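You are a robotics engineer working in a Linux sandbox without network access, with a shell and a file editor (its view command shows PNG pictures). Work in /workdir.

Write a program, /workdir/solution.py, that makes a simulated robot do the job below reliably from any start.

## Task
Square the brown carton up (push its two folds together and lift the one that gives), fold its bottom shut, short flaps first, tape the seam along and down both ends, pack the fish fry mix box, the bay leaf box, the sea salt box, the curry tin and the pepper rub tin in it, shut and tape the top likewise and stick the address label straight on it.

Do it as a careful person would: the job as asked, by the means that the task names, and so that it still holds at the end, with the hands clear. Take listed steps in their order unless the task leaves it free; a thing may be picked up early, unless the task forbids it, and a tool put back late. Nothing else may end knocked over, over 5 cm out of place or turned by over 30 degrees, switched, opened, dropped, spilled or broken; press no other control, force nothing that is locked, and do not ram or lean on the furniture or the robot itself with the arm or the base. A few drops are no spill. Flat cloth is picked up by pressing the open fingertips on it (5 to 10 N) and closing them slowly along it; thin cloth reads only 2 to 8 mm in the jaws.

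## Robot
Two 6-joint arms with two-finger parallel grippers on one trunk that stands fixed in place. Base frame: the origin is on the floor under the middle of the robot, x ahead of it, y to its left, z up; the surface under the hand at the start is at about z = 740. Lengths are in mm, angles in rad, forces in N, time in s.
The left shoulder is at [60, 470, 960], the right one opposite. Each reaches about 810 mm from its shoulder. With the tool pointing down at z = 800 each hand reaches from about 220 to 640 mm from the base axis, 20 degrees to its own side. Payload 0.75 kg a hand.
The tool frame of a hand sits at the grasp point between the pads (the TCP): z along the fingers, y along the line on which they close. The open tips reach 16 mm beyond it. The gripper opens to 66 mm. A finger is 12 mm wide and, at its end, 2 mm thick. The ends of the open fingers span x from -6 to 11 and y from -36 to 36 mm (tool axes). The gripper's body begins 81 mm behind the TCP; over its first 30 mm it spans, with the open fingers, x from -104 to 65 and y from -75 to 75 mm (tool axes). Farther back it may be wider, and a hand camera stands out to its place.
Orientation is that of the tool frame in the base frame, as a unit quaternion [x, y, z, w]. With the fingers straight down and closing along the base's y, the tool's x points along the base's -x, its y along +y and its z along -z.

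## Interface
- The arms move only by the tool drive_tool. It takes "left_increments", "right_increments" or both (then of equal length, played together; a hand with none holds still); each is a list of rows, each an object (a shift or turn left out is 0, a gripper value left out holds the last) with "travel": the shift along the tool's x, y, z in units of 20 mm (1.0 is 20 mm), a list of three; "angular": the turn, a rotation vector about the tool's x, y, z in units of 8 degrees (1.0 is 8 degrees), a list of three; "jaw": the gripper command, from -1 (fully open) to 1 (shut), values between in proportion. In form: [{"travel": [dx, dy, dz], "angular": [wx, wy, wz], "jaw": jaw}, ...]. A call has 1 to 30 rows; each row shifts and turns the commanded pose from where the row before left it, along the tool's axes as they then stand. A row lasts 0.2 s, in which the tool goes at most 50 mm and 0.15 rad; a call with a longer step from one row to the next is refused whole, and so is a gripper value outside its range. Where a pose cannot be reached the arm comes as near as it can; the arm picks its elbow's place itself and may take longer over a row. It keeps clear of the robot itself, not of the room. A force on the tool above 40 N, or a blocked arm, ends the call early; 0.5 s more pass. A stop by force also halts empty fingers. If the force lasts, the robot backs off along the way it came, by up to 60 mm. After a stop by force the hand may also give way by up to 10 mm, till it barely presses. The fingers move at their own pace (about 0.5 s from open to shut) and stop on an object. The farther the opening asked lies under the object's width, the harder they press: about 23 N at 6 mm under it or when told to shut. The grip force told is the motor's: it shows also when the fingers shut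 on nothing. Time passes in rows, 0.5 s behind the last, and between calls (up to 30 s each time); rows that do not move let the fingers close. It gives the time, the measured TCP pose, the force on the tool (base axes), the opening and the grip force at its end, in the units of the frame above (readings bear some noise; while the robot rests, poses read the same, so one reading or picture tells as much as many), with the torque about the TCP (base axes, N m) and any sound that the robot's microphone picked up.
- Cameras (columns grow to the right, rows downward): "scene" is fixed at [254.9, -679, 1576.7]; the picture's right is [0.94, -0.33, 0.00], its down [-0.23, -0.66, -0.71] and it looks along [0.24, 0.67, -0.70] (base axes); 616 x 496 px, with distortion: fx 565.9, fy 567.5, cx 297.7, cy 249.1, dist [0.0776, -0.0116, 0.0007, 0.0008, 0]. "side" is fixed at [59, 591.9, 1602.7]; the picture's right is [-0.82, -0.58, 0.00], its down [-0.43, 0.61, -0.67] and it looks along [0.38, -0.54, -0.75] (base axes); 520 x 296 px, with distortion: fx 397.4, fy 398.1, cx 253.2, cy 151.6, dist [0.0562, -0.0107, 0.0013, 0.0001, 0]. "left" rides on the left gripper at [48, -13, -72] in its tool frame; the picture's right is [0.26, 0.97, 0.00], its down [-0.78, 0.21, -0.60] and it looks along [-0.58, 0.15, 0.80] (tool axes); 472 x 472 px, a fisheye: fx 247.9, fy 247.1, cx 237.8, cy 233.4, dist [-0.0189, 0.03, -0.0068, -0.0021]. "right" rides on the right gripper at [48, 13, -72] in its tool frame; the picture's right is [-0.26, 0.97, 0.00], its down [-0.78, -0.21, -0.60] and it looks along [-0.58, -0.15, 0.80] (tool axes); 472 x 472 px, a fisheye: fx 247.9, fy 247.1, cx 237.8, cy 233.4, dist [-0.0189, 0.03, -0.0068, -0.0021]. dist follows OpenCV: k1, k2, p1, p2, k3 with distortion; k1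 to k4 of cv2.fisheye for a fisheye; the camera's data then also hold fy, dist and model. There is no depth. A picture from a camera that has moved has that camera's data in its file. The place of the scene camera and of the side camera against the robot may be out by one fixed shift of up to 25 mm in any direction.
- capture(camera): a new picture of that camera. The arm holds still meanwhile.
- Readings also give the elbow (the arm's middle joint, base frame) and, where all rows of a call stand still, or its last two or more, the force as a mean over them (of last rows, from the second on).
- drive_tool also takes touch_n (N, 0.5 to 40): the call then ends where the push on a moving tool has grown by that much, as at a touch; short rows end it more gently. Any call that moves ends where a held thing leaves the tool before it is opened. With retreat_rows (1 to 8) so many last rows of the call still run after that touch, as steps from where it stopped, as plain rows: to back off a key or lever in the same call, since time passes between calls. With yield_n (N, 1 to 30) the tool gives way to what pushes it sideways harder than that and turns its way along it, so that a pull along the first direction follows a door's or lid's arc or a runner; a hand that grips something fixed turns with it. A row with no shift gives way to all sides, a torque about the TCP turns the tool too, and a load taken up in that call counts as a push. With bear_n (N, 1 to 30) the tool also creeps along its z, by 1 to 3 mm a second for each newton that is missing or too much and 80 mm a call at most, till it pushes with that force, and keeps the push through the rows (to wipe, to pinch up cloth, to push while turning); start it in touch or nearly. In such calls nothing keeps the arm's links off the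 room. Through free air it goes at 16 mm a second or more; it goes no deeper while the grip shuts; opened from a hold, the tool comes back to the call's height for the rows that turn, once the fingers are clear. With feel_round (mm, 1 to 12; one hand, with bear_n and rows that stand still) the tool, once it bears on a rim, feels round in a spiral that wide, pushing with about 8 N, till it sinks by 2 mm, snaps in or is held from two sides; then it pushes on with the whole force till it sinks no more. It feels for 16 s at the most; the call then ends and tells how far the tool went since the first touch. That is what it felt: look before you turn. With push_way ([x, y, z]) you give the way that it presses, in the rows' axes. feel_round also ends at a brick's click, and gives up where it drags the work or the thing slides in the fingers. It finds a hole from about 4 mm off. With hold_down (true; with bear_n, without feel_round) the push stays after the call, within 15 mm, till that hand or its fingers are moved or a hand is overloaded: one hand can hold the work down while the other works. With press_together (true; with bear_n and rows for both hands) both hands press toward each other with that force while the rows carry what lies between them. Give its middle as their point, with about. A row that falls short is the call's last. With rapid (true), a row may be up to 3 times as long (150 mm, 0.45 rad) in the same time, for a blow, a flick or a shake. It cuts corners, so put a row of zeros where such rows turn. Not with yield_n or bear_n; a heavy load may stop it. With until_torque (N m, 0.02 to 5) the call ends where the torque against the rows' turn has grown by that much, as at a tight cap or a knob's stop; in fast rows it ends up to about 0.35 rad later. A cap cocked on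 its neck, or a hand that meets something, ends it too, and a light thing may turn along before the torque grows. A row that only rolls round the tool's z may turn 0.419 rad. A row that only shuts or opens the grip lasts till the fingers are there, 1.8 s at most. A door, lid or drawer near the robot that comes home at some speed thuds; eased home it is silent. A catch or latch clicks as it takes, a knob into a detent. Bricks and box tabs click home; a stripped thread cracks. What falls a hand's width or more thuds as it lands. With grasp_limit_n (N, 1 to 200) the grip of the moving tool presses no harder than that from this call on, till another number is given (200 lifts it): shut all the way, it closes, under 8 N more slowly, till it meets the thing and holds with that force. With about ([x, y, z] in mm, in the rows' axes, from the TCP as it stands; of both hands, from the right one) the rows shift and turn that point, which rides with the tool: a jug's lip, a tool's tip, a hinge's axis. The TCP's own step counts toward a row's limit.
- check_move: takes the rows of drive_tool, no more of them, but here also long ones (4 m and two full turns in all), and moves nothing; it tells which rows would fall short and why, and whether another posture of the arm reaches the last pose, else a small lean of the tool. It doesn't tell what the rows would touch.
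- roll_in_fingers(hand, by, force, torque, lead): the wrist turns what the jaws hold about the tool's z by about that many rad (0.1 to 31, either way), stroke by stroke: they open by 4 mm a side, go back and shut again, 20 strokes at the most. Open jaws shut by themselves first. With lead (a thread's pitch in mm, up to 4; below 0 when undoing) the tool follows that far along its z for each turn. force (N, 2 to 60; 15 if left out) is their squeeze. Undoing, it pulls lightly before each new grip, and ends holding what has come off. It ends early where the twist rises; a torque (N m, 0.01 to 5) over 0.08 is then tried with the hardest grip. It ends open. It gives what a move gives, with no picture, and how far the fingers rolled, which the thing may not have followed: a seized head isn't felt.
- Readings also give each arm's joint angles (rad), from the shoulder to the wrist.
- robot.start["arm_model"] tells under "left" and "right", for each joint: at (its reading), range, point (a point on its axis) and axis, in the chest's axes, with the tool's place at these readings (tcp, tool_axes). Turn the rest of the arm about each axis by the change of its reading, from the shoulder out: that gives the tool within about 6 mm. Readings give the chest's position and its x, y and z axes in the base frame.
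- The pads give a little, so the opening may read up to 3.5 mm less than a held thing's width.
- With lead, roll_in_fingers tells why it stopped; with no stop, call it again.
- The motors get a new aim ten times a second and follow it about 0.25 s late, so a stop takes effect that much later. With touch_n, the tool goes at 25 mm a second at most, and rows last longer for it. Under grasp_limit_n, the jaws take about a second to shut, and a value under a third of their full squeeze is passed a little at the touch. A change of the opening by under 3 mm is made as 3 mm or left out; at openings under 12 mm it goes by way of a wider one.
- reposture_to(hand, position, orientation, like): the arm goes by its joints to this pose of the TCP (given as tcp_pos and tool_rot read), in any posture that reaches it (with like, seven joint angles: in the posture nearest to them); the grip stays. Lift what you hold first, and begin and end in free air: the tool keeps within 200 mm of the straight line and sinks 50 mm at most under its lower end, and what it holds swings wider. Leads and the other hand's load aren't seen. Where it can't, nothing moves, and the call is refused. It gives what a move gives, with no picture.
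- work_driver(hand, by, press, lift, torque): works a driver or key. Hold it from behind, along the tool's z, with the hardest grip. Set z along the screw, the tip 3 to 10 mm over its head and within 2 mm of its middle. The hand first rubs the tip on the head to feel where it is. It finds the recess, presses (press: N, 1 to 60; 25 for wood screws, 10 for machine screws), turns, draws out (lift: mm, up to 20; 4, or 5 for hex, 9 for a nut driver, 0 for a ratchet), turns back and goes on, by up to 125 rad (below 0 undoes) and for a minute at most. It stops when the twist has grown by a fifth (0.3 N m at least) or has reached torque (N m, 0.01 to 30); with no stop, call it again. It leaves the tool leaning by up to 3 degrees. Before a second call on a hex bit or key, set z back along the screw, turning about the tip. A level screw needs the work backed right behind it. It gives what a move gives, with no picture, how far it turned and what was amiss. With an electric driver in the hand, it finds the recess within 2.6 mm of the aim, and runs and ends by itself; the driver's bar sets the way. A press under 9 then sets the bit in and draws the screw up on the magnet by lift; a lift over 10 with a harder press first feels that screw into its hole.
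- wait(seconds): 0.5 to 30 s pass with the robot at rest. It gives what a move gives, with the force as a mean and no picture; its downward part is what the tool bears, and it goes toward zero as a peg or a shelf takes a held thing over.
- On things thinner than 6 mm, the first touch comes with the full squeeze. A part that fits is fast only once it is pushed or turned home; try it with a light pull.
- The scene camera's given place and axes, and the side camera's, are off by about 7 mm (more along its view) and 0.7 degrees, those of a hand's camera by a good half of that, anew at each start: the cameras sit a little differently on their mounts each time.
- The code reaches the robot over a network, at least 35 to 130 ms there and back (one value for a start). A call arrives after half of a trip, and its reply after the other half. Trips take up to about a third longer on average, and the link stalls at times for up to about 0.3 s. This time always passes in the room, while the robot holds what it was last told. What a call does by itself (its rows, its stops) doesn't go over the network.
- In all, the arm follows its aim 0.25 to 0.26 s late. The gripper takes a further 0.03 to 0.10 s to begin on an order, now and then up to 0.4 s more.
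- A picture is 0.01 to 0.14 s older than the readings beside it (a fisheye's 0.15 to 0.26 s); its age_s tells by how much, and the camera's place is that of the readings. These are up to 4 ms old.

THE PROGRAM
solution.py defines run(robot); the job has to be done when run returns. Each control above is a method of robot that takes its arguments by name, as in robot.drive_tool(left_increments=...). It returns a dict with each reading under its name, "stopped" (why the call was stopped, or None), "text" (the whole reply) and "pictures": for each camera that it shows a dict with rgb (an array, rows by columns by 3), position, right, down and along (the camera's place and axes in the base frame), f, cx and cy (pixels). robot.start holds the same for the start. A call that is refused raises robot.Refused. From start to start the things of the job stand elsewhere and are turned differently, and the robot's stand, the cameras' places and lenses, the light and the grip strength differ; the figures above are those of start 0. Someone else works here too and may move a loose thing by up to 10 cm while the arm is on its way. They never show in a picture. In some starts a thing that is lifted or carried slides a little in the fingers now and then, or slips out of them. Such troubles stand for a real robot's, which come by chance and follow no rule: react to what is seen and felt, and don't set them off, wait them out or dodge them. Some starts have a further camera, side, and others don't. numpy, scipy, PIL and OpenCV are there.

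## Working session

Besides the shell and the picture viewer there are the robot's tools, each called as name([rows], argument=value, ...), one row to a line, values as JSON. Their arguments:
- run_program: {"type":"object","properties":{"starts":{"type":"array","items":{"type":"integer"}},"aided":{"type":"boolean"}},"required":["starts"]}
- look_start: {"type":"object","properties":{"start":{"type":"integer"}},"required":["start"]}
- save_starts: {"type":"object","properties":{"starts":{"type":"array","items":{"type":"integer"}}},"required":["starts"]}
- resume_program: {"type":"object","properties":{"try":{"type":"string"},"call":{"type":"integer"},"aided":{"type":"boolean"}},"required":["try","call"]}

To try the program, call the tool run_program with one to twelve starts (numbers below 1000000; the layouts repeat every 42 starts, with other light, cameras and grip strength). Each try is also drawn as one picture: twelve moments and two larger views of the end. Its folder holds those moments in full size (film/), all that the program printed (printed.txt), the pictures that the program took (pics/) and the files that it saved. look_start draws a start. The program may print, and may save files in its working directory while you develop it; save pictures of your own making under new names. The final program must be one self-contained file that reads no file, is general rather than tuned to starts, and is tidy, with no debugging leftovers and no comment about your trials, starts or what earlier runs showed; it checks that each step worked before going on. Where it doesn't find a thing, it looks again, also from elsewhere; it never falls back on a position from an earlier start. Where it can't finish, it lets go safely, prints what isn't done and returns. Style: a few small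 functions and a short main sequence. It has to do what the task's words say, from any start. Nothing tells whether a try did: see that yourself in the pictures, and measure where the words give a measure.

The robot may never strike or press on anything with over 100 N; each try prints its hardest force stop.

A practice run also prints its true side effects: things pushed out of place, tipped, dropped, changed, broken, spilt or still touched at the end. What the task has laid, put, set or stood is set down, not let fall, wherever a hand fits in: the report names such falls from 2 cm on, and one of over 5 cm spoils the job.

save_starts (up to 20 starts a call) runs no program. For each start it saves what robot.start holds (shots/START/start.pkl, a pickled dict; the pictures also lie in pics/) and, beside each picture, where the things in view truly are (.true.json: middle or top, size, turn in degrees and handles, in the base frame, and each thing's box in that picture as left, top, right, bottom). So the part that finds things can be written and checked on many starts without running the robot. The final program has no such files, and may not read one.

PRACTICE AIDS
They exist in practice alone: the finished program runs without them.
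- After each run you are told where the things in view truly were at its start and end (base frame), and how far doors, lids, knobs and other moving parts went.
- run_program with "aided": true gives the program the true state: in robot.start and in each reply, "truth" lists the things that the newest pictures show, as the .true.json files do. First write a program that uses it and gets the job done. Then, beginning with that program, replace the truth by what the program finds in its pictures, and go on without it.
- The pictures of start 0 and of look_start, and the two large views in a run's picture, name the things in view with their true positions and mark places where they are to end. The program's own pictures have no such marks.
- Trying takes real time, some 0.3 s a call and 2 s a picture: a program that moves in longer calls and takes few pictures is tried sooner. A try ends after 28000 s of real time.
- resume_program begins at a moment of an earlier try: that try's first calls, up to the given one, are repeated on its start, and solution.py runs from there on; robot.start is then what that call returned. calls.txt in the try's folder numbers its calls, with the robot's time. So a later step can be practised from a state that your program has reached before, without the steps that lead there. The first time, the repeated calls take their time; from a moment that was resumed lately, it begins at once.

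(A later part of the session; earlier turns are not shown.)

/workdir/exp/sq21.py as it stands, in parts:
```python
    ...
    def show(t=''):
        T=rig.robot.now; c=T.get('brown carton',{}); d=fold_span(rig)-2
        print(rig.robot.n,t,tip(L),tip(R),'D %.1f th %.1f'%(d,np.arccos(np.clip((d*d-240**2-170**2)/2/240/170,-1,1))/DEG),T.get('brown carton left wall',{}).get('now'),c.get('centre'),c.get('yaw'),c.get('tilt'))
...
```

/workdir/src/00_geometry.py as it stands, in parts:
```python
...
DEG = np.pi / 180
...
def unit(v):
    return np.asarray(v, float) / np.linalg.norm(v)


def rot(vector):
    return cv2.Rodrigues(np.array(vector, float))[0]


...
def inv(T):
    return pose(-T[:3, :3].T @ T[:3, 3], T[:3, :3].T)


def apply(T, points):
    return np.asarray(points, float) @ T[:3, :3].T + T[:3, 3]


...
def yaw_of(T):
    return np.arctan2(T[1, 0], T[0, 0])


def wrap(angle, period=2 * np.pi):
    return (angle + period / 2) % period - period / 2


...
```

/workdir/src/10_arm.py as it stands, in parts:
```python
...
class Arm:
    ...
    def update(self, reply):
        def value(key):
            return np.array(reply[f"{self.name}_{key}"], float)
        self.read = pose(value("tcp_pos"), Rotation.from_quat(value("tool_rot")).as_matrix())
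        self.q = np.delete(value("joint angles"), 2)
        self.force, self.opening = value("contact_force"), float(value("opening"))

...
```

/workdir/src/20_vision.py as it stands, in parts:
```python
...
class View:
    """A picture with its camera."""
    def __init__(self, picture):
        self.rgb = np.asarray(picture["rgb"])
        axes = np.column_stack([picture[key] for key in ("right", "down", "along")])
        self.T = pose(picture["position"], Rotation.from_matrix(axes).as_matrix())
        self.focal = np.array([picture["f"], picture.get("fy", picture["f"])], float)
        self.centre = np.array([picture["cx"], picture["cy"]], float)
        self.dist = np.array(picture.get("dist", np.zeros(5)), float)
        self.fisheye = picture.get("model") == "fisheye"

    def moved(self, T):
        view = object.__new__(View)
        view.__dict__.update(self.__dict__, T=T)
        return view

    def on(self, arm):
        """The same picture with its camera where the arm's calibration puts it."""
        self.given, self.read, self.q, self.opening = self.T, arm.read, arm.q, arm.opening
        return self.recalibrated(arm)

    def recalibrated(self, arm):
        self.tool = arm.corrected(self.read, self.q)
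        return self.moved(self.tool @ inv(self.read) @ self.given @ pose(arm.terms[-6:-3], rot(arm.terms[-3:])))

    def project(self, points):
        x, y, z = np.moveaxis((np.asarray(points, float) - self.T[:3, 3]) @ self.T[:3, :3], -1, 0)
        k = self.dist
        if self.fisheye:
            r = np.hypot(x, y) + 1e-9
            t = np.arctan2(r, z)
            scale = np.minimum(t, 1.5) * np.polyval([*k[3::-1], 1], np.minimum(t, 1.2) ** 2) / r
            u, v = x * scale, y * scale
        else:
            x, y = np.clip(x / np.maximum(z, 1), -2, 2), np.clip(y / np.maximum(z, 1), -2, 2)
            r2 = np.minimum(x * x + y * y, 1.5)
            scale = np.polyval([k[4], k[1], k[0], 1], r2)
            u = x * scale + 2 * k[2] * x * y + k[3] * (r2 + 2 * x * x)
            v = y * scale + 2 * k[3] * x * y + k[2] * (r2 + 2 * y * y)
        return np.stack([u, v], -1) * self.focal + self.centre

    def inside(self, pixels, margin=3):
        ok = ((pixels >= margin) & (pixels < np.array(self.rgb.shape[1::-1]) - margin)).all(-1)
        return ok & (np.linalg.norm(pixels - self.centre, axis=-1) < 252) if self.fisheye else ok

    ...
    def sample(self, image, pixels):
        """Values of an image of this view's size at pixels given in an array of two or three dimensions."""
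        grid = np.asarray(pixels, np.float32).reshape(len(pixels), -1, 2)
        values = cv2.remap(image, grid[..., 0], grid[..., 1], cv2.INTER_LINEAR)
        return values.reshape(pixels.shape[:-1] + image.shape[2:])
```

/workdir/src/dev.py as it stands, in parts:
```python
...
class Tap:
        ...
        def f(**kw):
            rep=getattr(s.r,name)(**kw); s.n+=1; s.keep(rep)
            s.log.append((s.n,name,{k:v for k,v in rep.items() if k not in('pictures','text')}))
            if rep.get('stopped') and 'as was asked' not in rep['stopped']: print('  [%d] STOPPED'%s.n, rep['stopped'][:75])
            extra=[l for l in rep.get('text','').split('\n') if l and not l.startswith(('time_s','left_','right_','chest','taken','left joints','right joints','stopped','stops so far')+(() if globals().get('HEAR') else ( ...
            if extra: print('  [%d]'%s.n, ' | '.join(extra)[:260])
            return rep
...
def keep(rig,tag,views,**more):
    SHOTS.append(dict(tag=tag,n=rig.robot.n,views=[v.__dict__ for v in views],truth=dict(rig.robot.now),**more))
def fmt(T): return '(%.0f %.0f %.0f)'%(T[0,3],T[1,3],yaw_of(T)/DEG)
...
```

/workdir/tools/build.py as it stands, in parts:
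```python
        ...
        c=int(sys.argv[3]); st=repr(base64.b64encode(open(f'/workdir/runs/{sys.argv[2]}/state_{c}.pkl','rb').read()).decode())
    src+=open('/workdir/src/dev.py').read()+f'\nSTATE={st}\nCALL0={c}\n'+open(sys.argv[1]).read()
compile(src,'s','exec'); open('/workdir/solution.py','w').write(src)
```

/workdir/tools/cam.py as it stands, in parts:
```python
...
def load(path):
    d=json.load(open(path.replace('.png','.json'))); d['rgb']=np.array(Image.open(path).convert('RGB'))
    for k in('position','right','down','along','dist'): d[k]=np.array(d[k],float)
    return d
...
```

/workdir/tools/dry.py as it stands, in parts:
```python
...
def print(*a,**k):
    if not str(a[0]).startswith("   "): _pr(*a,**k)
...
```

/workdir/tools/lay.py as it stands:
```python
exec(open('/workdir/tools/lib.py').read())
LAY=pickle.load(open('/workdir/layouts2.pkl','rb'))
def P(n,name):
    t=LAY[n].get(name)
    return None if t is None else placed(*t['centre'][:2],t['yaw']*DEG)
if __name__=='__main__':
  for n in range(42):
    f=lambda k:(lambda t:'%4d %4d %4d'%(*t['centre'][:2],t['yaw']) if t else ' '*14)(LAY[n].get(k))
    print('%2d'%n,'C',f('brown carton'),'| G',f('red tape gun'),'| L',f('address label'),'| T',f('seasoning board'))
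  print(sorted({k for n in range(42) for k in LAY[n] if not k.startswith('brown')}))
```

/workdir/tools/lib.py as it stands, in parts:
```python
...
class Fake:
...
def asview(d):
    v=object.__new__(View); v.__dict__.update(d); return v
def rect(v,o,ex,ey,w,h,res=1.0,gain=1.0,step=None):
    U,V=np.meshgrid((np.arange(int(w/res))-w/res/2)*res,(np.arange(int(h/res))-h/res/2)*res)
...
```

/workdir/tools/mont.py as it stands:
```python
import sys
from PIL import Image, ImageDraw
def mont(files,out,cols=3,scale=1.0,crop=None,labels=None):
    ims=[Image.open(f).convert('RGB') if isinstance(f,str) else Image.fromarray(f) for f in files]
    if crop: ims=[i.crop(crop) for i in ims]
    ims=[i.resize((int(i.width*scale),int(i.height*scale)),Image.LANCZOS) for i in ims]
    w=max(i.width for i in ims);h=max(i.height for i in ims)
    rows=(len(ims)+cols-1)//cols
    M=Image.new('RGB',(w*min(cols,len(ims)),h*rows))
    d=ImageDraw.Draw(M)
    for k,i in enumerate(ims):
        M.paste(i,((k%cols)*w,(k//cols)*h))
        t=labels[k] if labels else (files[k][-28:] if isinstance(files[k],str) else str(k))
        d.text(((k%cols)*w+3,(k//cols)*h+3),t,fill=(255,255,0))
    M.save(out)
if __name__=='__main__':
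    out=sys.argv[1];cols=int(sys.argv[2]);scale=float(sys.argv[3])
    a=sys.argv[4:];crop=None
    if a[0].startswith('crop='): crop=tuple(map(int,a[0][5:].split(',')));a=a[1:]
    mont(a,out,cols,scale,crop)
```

View /workdir/v/a.png

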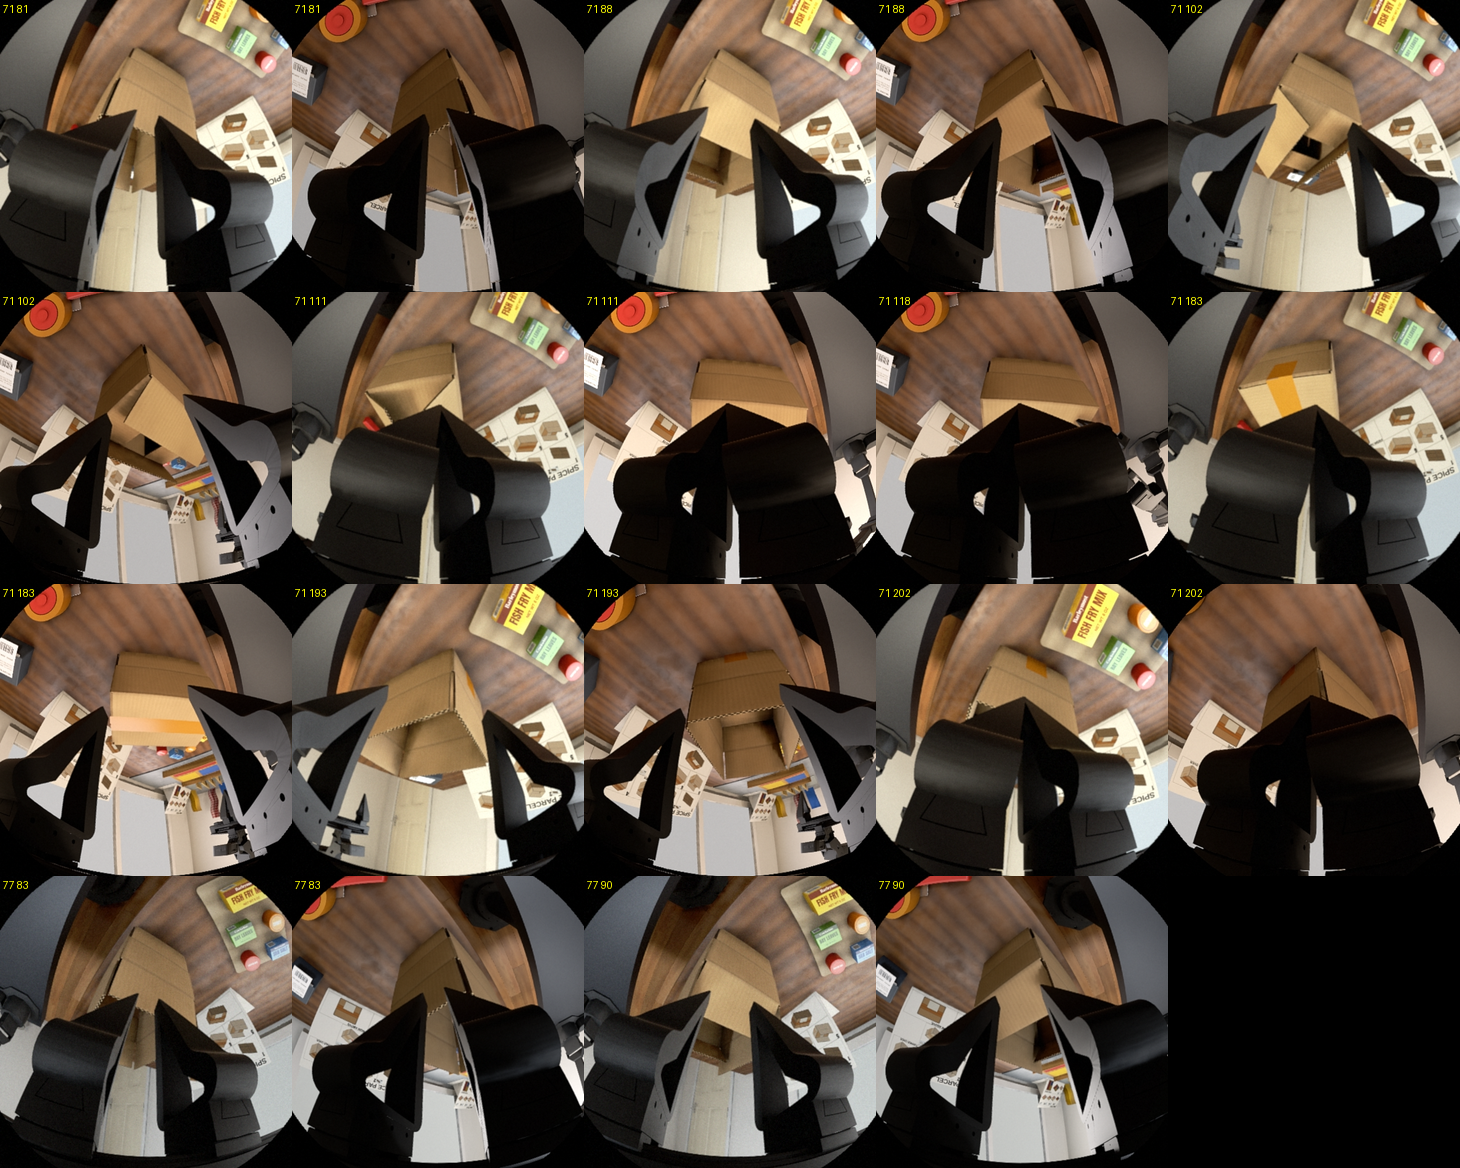

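```bash
cd /workdir; cat > /tmp/a.py <<'E'
exec(open('/workdir/tools/lay.py').read().split("if __name__")[0])
def hsv(px):
    h=cv2.cvtColor(np.float32(px).reshape(1,-1,3)/255,cv2.COLOR_RGB2HSV)[0]; h[:,0]=(h[:,0]+60)%360-60; return h
D={}
for n in range(42):
    st=Fake(n).start; l=LAY[n]
    for cam,pic in st['pictures'].items():
        v=View(pic); im=cv2.GaussianBlur(v.rgb,(0,0),0.7)
        def add(k,pts):
            px=v.project(pts); ok=v.inside(px,5)&((pts-v.T[:3,3])@v.T[:3,2]>50)
            if ok.sum()<4: return
            h=hsv(v.sample(im,px[ok])); h=h[(h[:,2]>0.25)|(h[:,1]>0.4)]
            if len(h)>3 and np.median(h[:,1])>(0.2 if k!='label' else -1): D.setdefault(k,[]).append(np.r_[np.median(h,0),cam in('left','right')])
        g=np.mgrid[-1:1:5j,-1:1:5j].reshape(2,-1).T
        if 'brown carton' in l:
            F=P(n,'brown carton'); add('card',apply(F,np.c_[g*(170,100)+(85,0),[10]*25])); add('table',apply(F,np.c_[g*(15,100)+(325,30),[0]*25]))
        for k,t in l.items():
            if k.endswith(('box','tin')): add(k,apply(P(n,k),np.c_[g*np.array(t['size'][:2])*(0.33,0.2),[12+t['size'][2]]*25]))
        if 'address label' in l: add('label',apply(P(n,'address label'),np.c_[g*(30,45),[75]*25]))
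for k,v in D.items():
    v=np.array(v); print(k,len(v),*['%s %s'%(c,np.percentile(v[:,i],[3,15,50,85,97]).round(2 if i else 0)) for i,c in enumerate('HSV')])
E
python3 /tmp/a.py; python3 tools/mont.py v/a.png 4 0.6 $(for n in 3 9 14 20 27 33 38 40; do echo shots/$n/pics/000_scene.png; done) $(for n in 3 9 14 20; do echo shots/$n/pics/000_right.png; done)
```

```text
card 161 H [33. 34. 36. 38. 42.] S [0.29 0.33 0.38 0.43 0.46] V [0.69 0.75 0.83 0.91 0.99]
table 121 H [17. 22. 26. 31. 34.] S [0.26 0.36 0.48 0.59 0.66] V [0.31 0.38 0.47 0.65 0.86]
bay leaf box 109 H [ 30.  79.  90.  96. 101.] S [0.24 0.29 0.4  0.49 0.58] V [0.22 0.49 0.7  0.89 0.94]
sea salt box 99 H [ 25. 201. 209. 214. 216.] S [0.22 0.28 0.38 0.45 0.5 ] V [0.13 0.61 0.77 0.89 0.94]
curry tin 126 H [29. 31. 37. 43. 49.] S [0.22 0.27 0.53 0.75 0.87] V [0.47 0.7  0.91 0.98 1.  ]
pepper rub tin 119 H [ 0.  6.  8. 12. 31.] S [0.22 0.33 0.57 0.71 0.88] V [0.17 0.57 0.86 0.96 0.98]
label 126 H [ -2.  10.  60. 216. 240.] S [0.   0.01 0.03 0.08 0.5 ] V [0.21 0.34 0.86 0.97 0.99]
fish fry mix box 119 H [24. 35. 43. 52. 56.] S [0.21 0.34 0.53 0.64 0.81] V [0.27 0.72 0.86 0.96 0.98]
```

View /workdir/v/a.png

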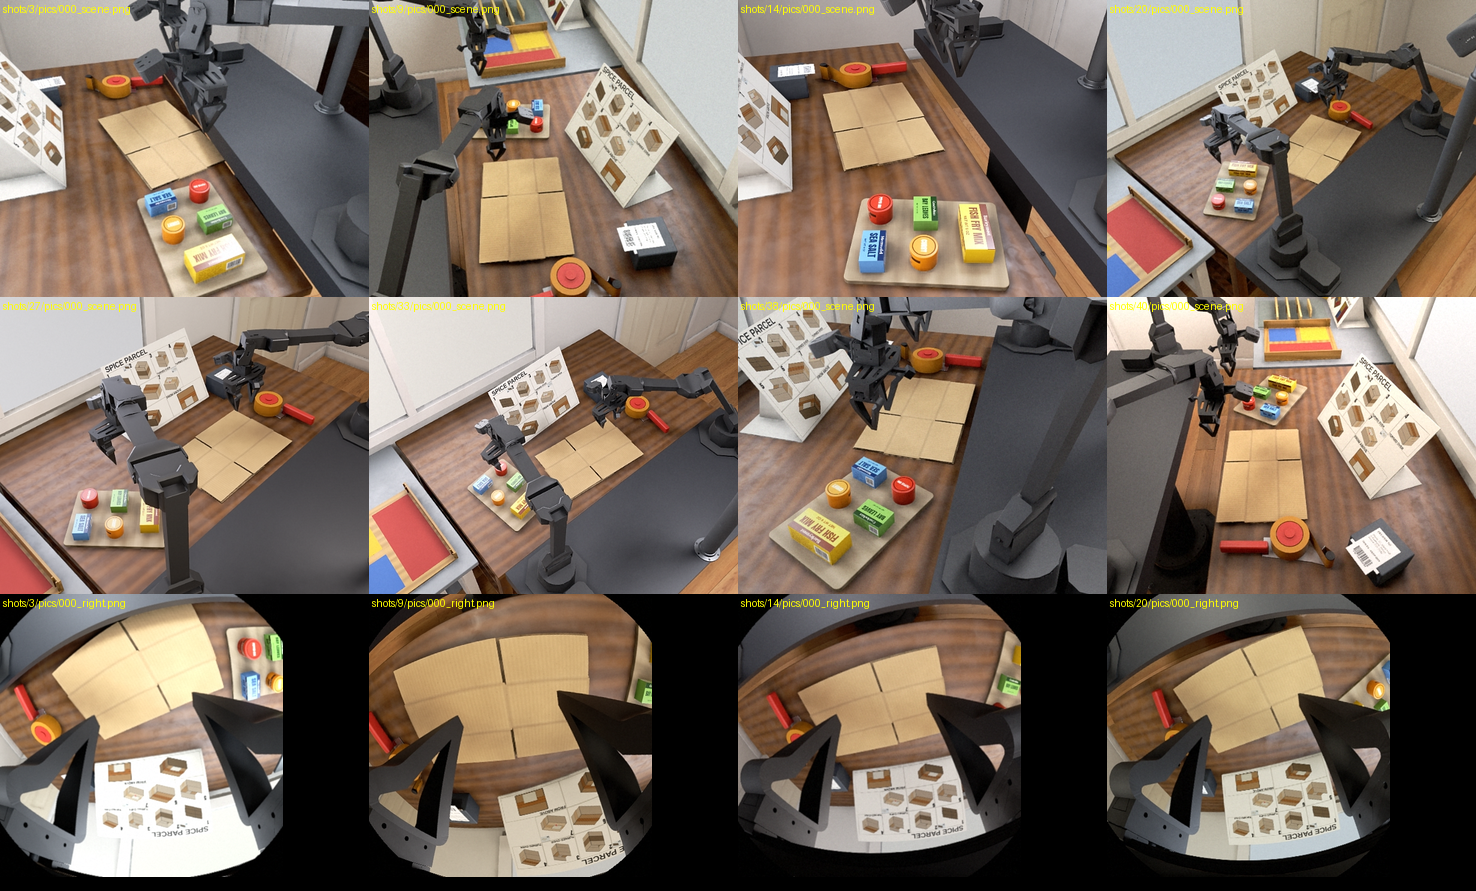

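```bash
cd /workdir; cat > src/25_match.py <<'E'


# ---------------------------------------------------------------- fitting shapes to pictures

# Colours: least and greatest hue (degrees), least and greatest saturation, least brightness.
CARD, ORANGE, RED = (29, 52, 0.2, 1.2, 0.1), (22, 47, 0.6, 1.2, 0.25), (-25, 15, 0.33, 1.2, 0.15)
YELLOW, GREEN, BLUE = (42, 68, 0.42, 1.2, 0.2), (70, 160, 0.2, 1.2, 0.08), (190, 240, 0.22, 1.2, 0.1)
WHITE = (-99, 399, -1, 0.16, 0.45)
RANDOM = np.random.default_rng(0)

Face = namedtuple("Face", "centre u v colour round", defaults=(False,))


def likeness(rgb, colour):
    hue, saturation, value = cv2.split(cv2.cvtColor(rgb, cv2.COLOR_RGB2HSV))
    hue = (hue + 60) % 360 - 60
    margins = np.minimum(hue - colour[0], colour[1] - hue) / 7, (value - colour[4]) / 0.15
    margins += (np.minimum(saturation - colour[2], colour[3] - saturation) / 0.14,)
    return np.clip(np.min(margins, axis=0) + 0.5, 0, 1)


def block(centre, size, colour):
    a, b, c = np.diag(size) / 2
    return [Face(centre + s * w, u, v, colour) for u, v, w in ((a, b, c), (b, c, a), (c, a, b)) for s in (1, -1)]


def drum(centre, radius, height, colour):
    ends = [Face(centre + s * height / 2 * Z, radius * X, radius * Y, colour, True) for s in (1, -1)]
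    outward = [rot(Z * angle * DEG)[:, 0] * radius for angle in range(0, 360, 20)]
    return ends + [Face(centre + 0.99 * out, 0.18 * np.cross(Z, out), height / 2 * Z, colour) for out in outward]


class Shape:
    """Flat faces of known colours."""

    def __init__(self, faces):
        self.centre, self.u, self.v, _, self.round = (np.array(values) for values in zip(*faces))
        self.colours = sorted({face.colour for face in faces})
        self.paint = np.array([self.colours.index(face.colour) for face in faces] + [-1])
        self.normal = np.array([unit(np.cross(face.u, face.v)) for face in faces])
        points, tangents, owners = [], [], []
        for k, (centre, u, v, _, is_round) in enumerate(faces):
            corners = [u + v, v - u, -u - v, u - v]
            if is_round:
                corners = [u * np.cos(angle) + v * np.sin(angle) for angle in np.arange(0, 360, 12) * DEG]
            for a, b in zip(corners, corners[1:] + corners[:1]):
                count = int(np.linalg.norm(b - a) / 4) + 1
                points += list(centre + a + np.outer(np.arange(count) + 0.5, b - a) / count)
                tangents, owners = tangents + [b - a] * count, owners + [k] * count
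        self.points, self.tangents, self.owners = np.array(points), np.array(tangents), np.array(owners)

    def hit(self, eye, points):
        """The face that a ray from the eye through each point meets first (-1: none), and how far along it."""
        rays = points - eye
        along = ((self.centre - eye) * self.normal).sum(1) / (rays @ self.normal.T + 1e-9)
        at = eye + along[..., None] * rays[:, None] - self.centre
        a, b = (((at * axis).sum(-1) / (axis * axis).sum(-1)) ** 2 for axis in (self.u, self.v))
        along[(np.where(self.round, a + b, np.maximum(a, b)) > 1) | (along <= 0)] = 99
        return np.where(along.min(1) < 99, along.argmin(1), -1), along.min(1)

    def probes(self, view, place, reach, part=None):
        """Pairs of points to both sides of the edges in view, and the colour that each should show."""
        eye = apply(inv(place), view.T[:3, 3])
        chosen = RANDOM.choice(np.flatnonzero(np.isin(self.owners, part)) if part else len(self.points), 900)
        points = self.points[chosen]
        across = np.cross(self.tangents[chosen], points - eye)
        pixel = np.linalg.norm(points - eye, axis=1) / view.focal[0]
        half = 0.8 * pixel + RANDOM.random(len(points)) * np.maximum(reach, 1.4 * pixel)
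        across *= (half / np.linalg.norm(across, axis=1))[:, None]
        (a, near), (b, far) = self.hit(eye, points + across), self.hit(eye, points - across)
        unlike = (self.paint[a] != self.paint[b]) | (abs((self.normal[a] * self.normal[b]).sum(1)) < 0.85)
        ok = (a != b) & (unlike | (abs(near - far) > 0.1)) & (self.hit(eye, points)[1] > 1 - 4 / np.linalg.norm(eye))
        ok = np.flatnonzero(ok)[:260]
        return np.stack([points + across, points - across])[:, ok], self.paint[np.stack([a, b])[:, ok]]


def evidence(view, shape, probes, places):
    """For each place of a shape: how well its edges show in a view, summed, and how many of them are in sight."""
    points, paint = probes
    pixels = view.project(points.reshape(-1, 3) @ places[:, :3, :3].transpose(0, 2, 1) + places[:, None, :3, 3])
    first, second = np.split(view.sample(view.tones, pixels), 2, axis=1)
    score = 0.6 * np.minimum(abs(first - second)[..., :3].max(-1) / 0.3, 1)
    for k, colour in enumerate(shape.colours):
        step = np.subtract(*np.split(view.sample(view.likeness(colour), pixels), 2, axis=1))
        score += step * ((paint[0] == k) * 1.0 - (paint[1] == k)) / np.maximum((paint >= 0).sum(0), 1)
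    clear = first[..., 3] * second[..., 3]
    return (score * clear).sum(1), clear.sum(1)


def match(views, shape, guess, spread, about=(0, 0, 0), part=None):
    """The place near `guess` at which a shape fits the views best, and how well (0 to 1.6). `spread` is what the
    guess may be out by, as shifts (mm) and turns (degrees) about a point of the shape."""
    def places(steps):
        T = np.tile(np.eye(4), (len(steps), 1, 1))
        T[:, :3, :3] = Rotation.from_rotvec(steps[:, 3:] * spread[3:] * DEG).as_matrix()
        T[:, :3, 3] = steps[:, :3] * spread[:3] + about - T[:, :3, :3] @ about
        return guess @ T

    def scores(steps, reach):
        probes = [shape.probes(view, places(mean[None])[0], reach, part) for view in views]
        found = [(*evidence(view, shape, p, places(steps)), p[1].shape[1]) for view, p in zip(views, probes) if p[1].size]
        return sum(f[0] for f in found) / (1 + sum(0.5 * f[1] + 0.5 * f[2] for f in found)) + 0 * steps[:, 0]

    mean, scatter, size = np.zeros(6), np.eye(6), np.ptp(shape.points, axis=0).max()
    for count in (2500, 1000, 600, 400, 300, 300, 300, 300, 300, 300, 300, 300):
        steps = mean + RANDOM.normal(size=(count, 6)) @ scatter * (np.array(spread) > 0)
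        moved = places(steps[:40])[:, :3] @ np.c_[shape.points[::25], np.ones(len(shape.points[::25]))].T
        reach = np.sqrt(moved.var(0).sum(0).mean())
        best = steps[np.argsort(0.004 * (steps ** 2).sum(1) - scores(steps, min(reach, size / 4)))[:20]]
        mean = best.mean(0)
        scatter = np.linalg.cholesky(1.5 * np.cov(best.T) + 0.06 * scatter.T @ scatter + 1e-9 * np.eye(6)).T
        if reach < 0.5:
            break
    return places(mean[None])[0], scores(mean[None], 0)[0]
E
python3 - <<'E'
p='/workdir/src/20_vision.py'; s=open(p).read()
s=s.replace("""        self.fisheye = picture.get("model") == "fisheye"
""","""        self.fisheye = picture.get("model") == "fisheye"
        self.smooth = cv2.GaussianBlur(self.rgb.astype(np.float32) / 255, (0, 0), 0.7)
        clear = self.inside(np.moveaxis(np.indices(self.rgb.shape[1::-1]), 0, -1)).T
        self.tones, self.colours = np.dstack([np.log(self.smooth + 0.04), clear]), {}

    def likeness(self, colour):
        \"\"\"How much each pixel is of a colour.\"\"\"
        if colour not in self.colours:
            hue, saturation, value = cv2.split(cv2.cvtColor(self.smooth, cv2.COLOR_RGB2HSV))
            hue = (hue + 60) % 360 - 60
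            margins = (np.minimum(hue - colour[0], colour[1] - hue) / 7, (value - colour[4]) / 0.15,
                       np.minimum(saturation - colour[2], colour[3] - saturation) / 0.14)
            self.colours[colour] = np.clip(np.min(margins, axis=0) + 0.5, 0, 1)
        return self.colours[colour]
""")
s=s.replace("""        return self.recalibrated(arm)

""","""        finger = np.vstack([np.linspace((x, y, 18), (4 * x - 12, 8 * y + 2, -58), 12) for x in (-4, 12) for y in (-1, 4)])
        hidden = np.zeros(self.rgb.shape[:2], np.uint8)
        for side in 1, -1:
            points = (np.maximum(finger, (-99, -1, -99)) + (0, arm.opening / 2, 0)) * (1, side, 1)
            cv2.fillConvexPoly(hidden, cv2.convexHull(self.project(apply(arm.read, points)).astype(np.int32)), 1)
        self.tones[..., 3] *= 1 - cv2.dilate(hidden, np.ones((9, 9)))
        return self.recalibrated(arm)

""")
s=s.replace("""            scale = np.minimum(t, 1.5) * np.polyval([*k[3::-1], 1], np.minimum(t, 1.2) ** 2) / r""","""            scale = np.minimum(t, 1.5) * np.polyval([*k[3::-1], 1], np.minimum(t, 1.2) ** 2) / r""")
open(p,'w').write(s)
p='/workdir/src/25_match.py'; s=open(p).read()
a=s.index('def likeness'); b=s.index('def block'); s=s[:a]+s[b:]
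open(p,'w').write(s)
p='/workdir/src/dev.py'; s=open(p).read()
s=s.replace("views=[v.__dict__ for v in views]","views=[{k:x for k,x in v.__dict__.items() if k not in('smooth','tones','colours')} for v in views]")
open(p,'w').write(s)
p='/workdir/tools/lib.py'; s=open(p).read()
s=s.replace("""    v=object.__new__(View); v.__dict__.update(d); return v
""","""    T=d.get('given',d['T']); v=View(dict(rgb=d['rgb'],position=T[:3,3],right=T[:3,0],down=T[:3,1],along=T[:3,2],f=d['focal'][0],fy=d['focal'][1],cx=d['centre'][0],cy=d['centre'][1],dist=d['dist'],model='fisheye' if d['fisheye'] else None))
    if 'given' in d:
        class A: read=d['read']; q=d['q']; opening=d['opening']; terms=np.zeros(6); corrected=staticmethod(lambda r,q:r)
        v=v.on(A); v.tool=d['tool']
    v.T=d['T']; return v
def shots(pat,tag):
    for d in sorted(glob.glob('/workdir/runs/'+pat)):
        try: S=pickle.load(open(d+'/shots.pkl','rb'))
        except FileNotFoundError: continue
        for s in S:
            if s['tag']==tag: s['run']=d.split('/')[-1].replace('_start','/')+':%d'%s['n']; s['views']=[asview(v) for v in s['views']]; yield s
def overlay(v,shape,place,zoom=2,crop=True,mask=True,col=(0,255,255)):
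    im=v.rgb.copy()
    if mask: im[v.tones[...,3]<.5]=(im[v.tones[...,3]<.5]*0.6+(60,0,60)).astype(np.uint8)
    im=cv2.resize(im,None,fx=zoom,fy=zoom,interpolation=cv2.INTER_CUBIC); P=np.vstack([shape.probes(v,place,0)[0].mean(0) for _ in range(2)]); px=(v.project(apply(place,P))+.5)*zoom-.5
    for p in px: cv2.circle(im,(int(round(p[0])),int(round(p[1]))),0,col,1)
    if crop and len(px):
        c=(px.min(0)+px.max(0))/2; h=int(max(np.ptp(px,axis=0).max()/2*1.15,30)); im=cv2.resize(cv2.getRectSubPix(im,(2*h,2*h),tuple(map(float,c))),(360,360),interpolation=cv2.INTER_AREA if h>180 else cv2.INTER_NEAREST)
    return im
def err(T,true,per=2*np.pi): return np.r_[(T-true)[:2,3],wrap(yaw_of(T)-yaw_of(true),per)/DEG].round(1)
""")
open(p,'w').write(s)
E
cat > /tmp/a.py <<'E'
exec(open('/workdir/tools/lib.py').read())
ims=[s['views'][0] for s in shots('081_start71','gun')]+[s['views'][0] for s in shots('081_start71','held')][::2]
o=[]
for v in ims[:8]:
    im=v.rgb.copy(); im[v.tones[...,3]<.5]=(im[v.tones[...,3]<.5]*0.6+(60,0,60)).astype(np.uint8); o.append(im)
mont(o,'/workdir/v/a.png',4,0.8)
E
python3 /tmp/a.py
```

```text
(no output)
```

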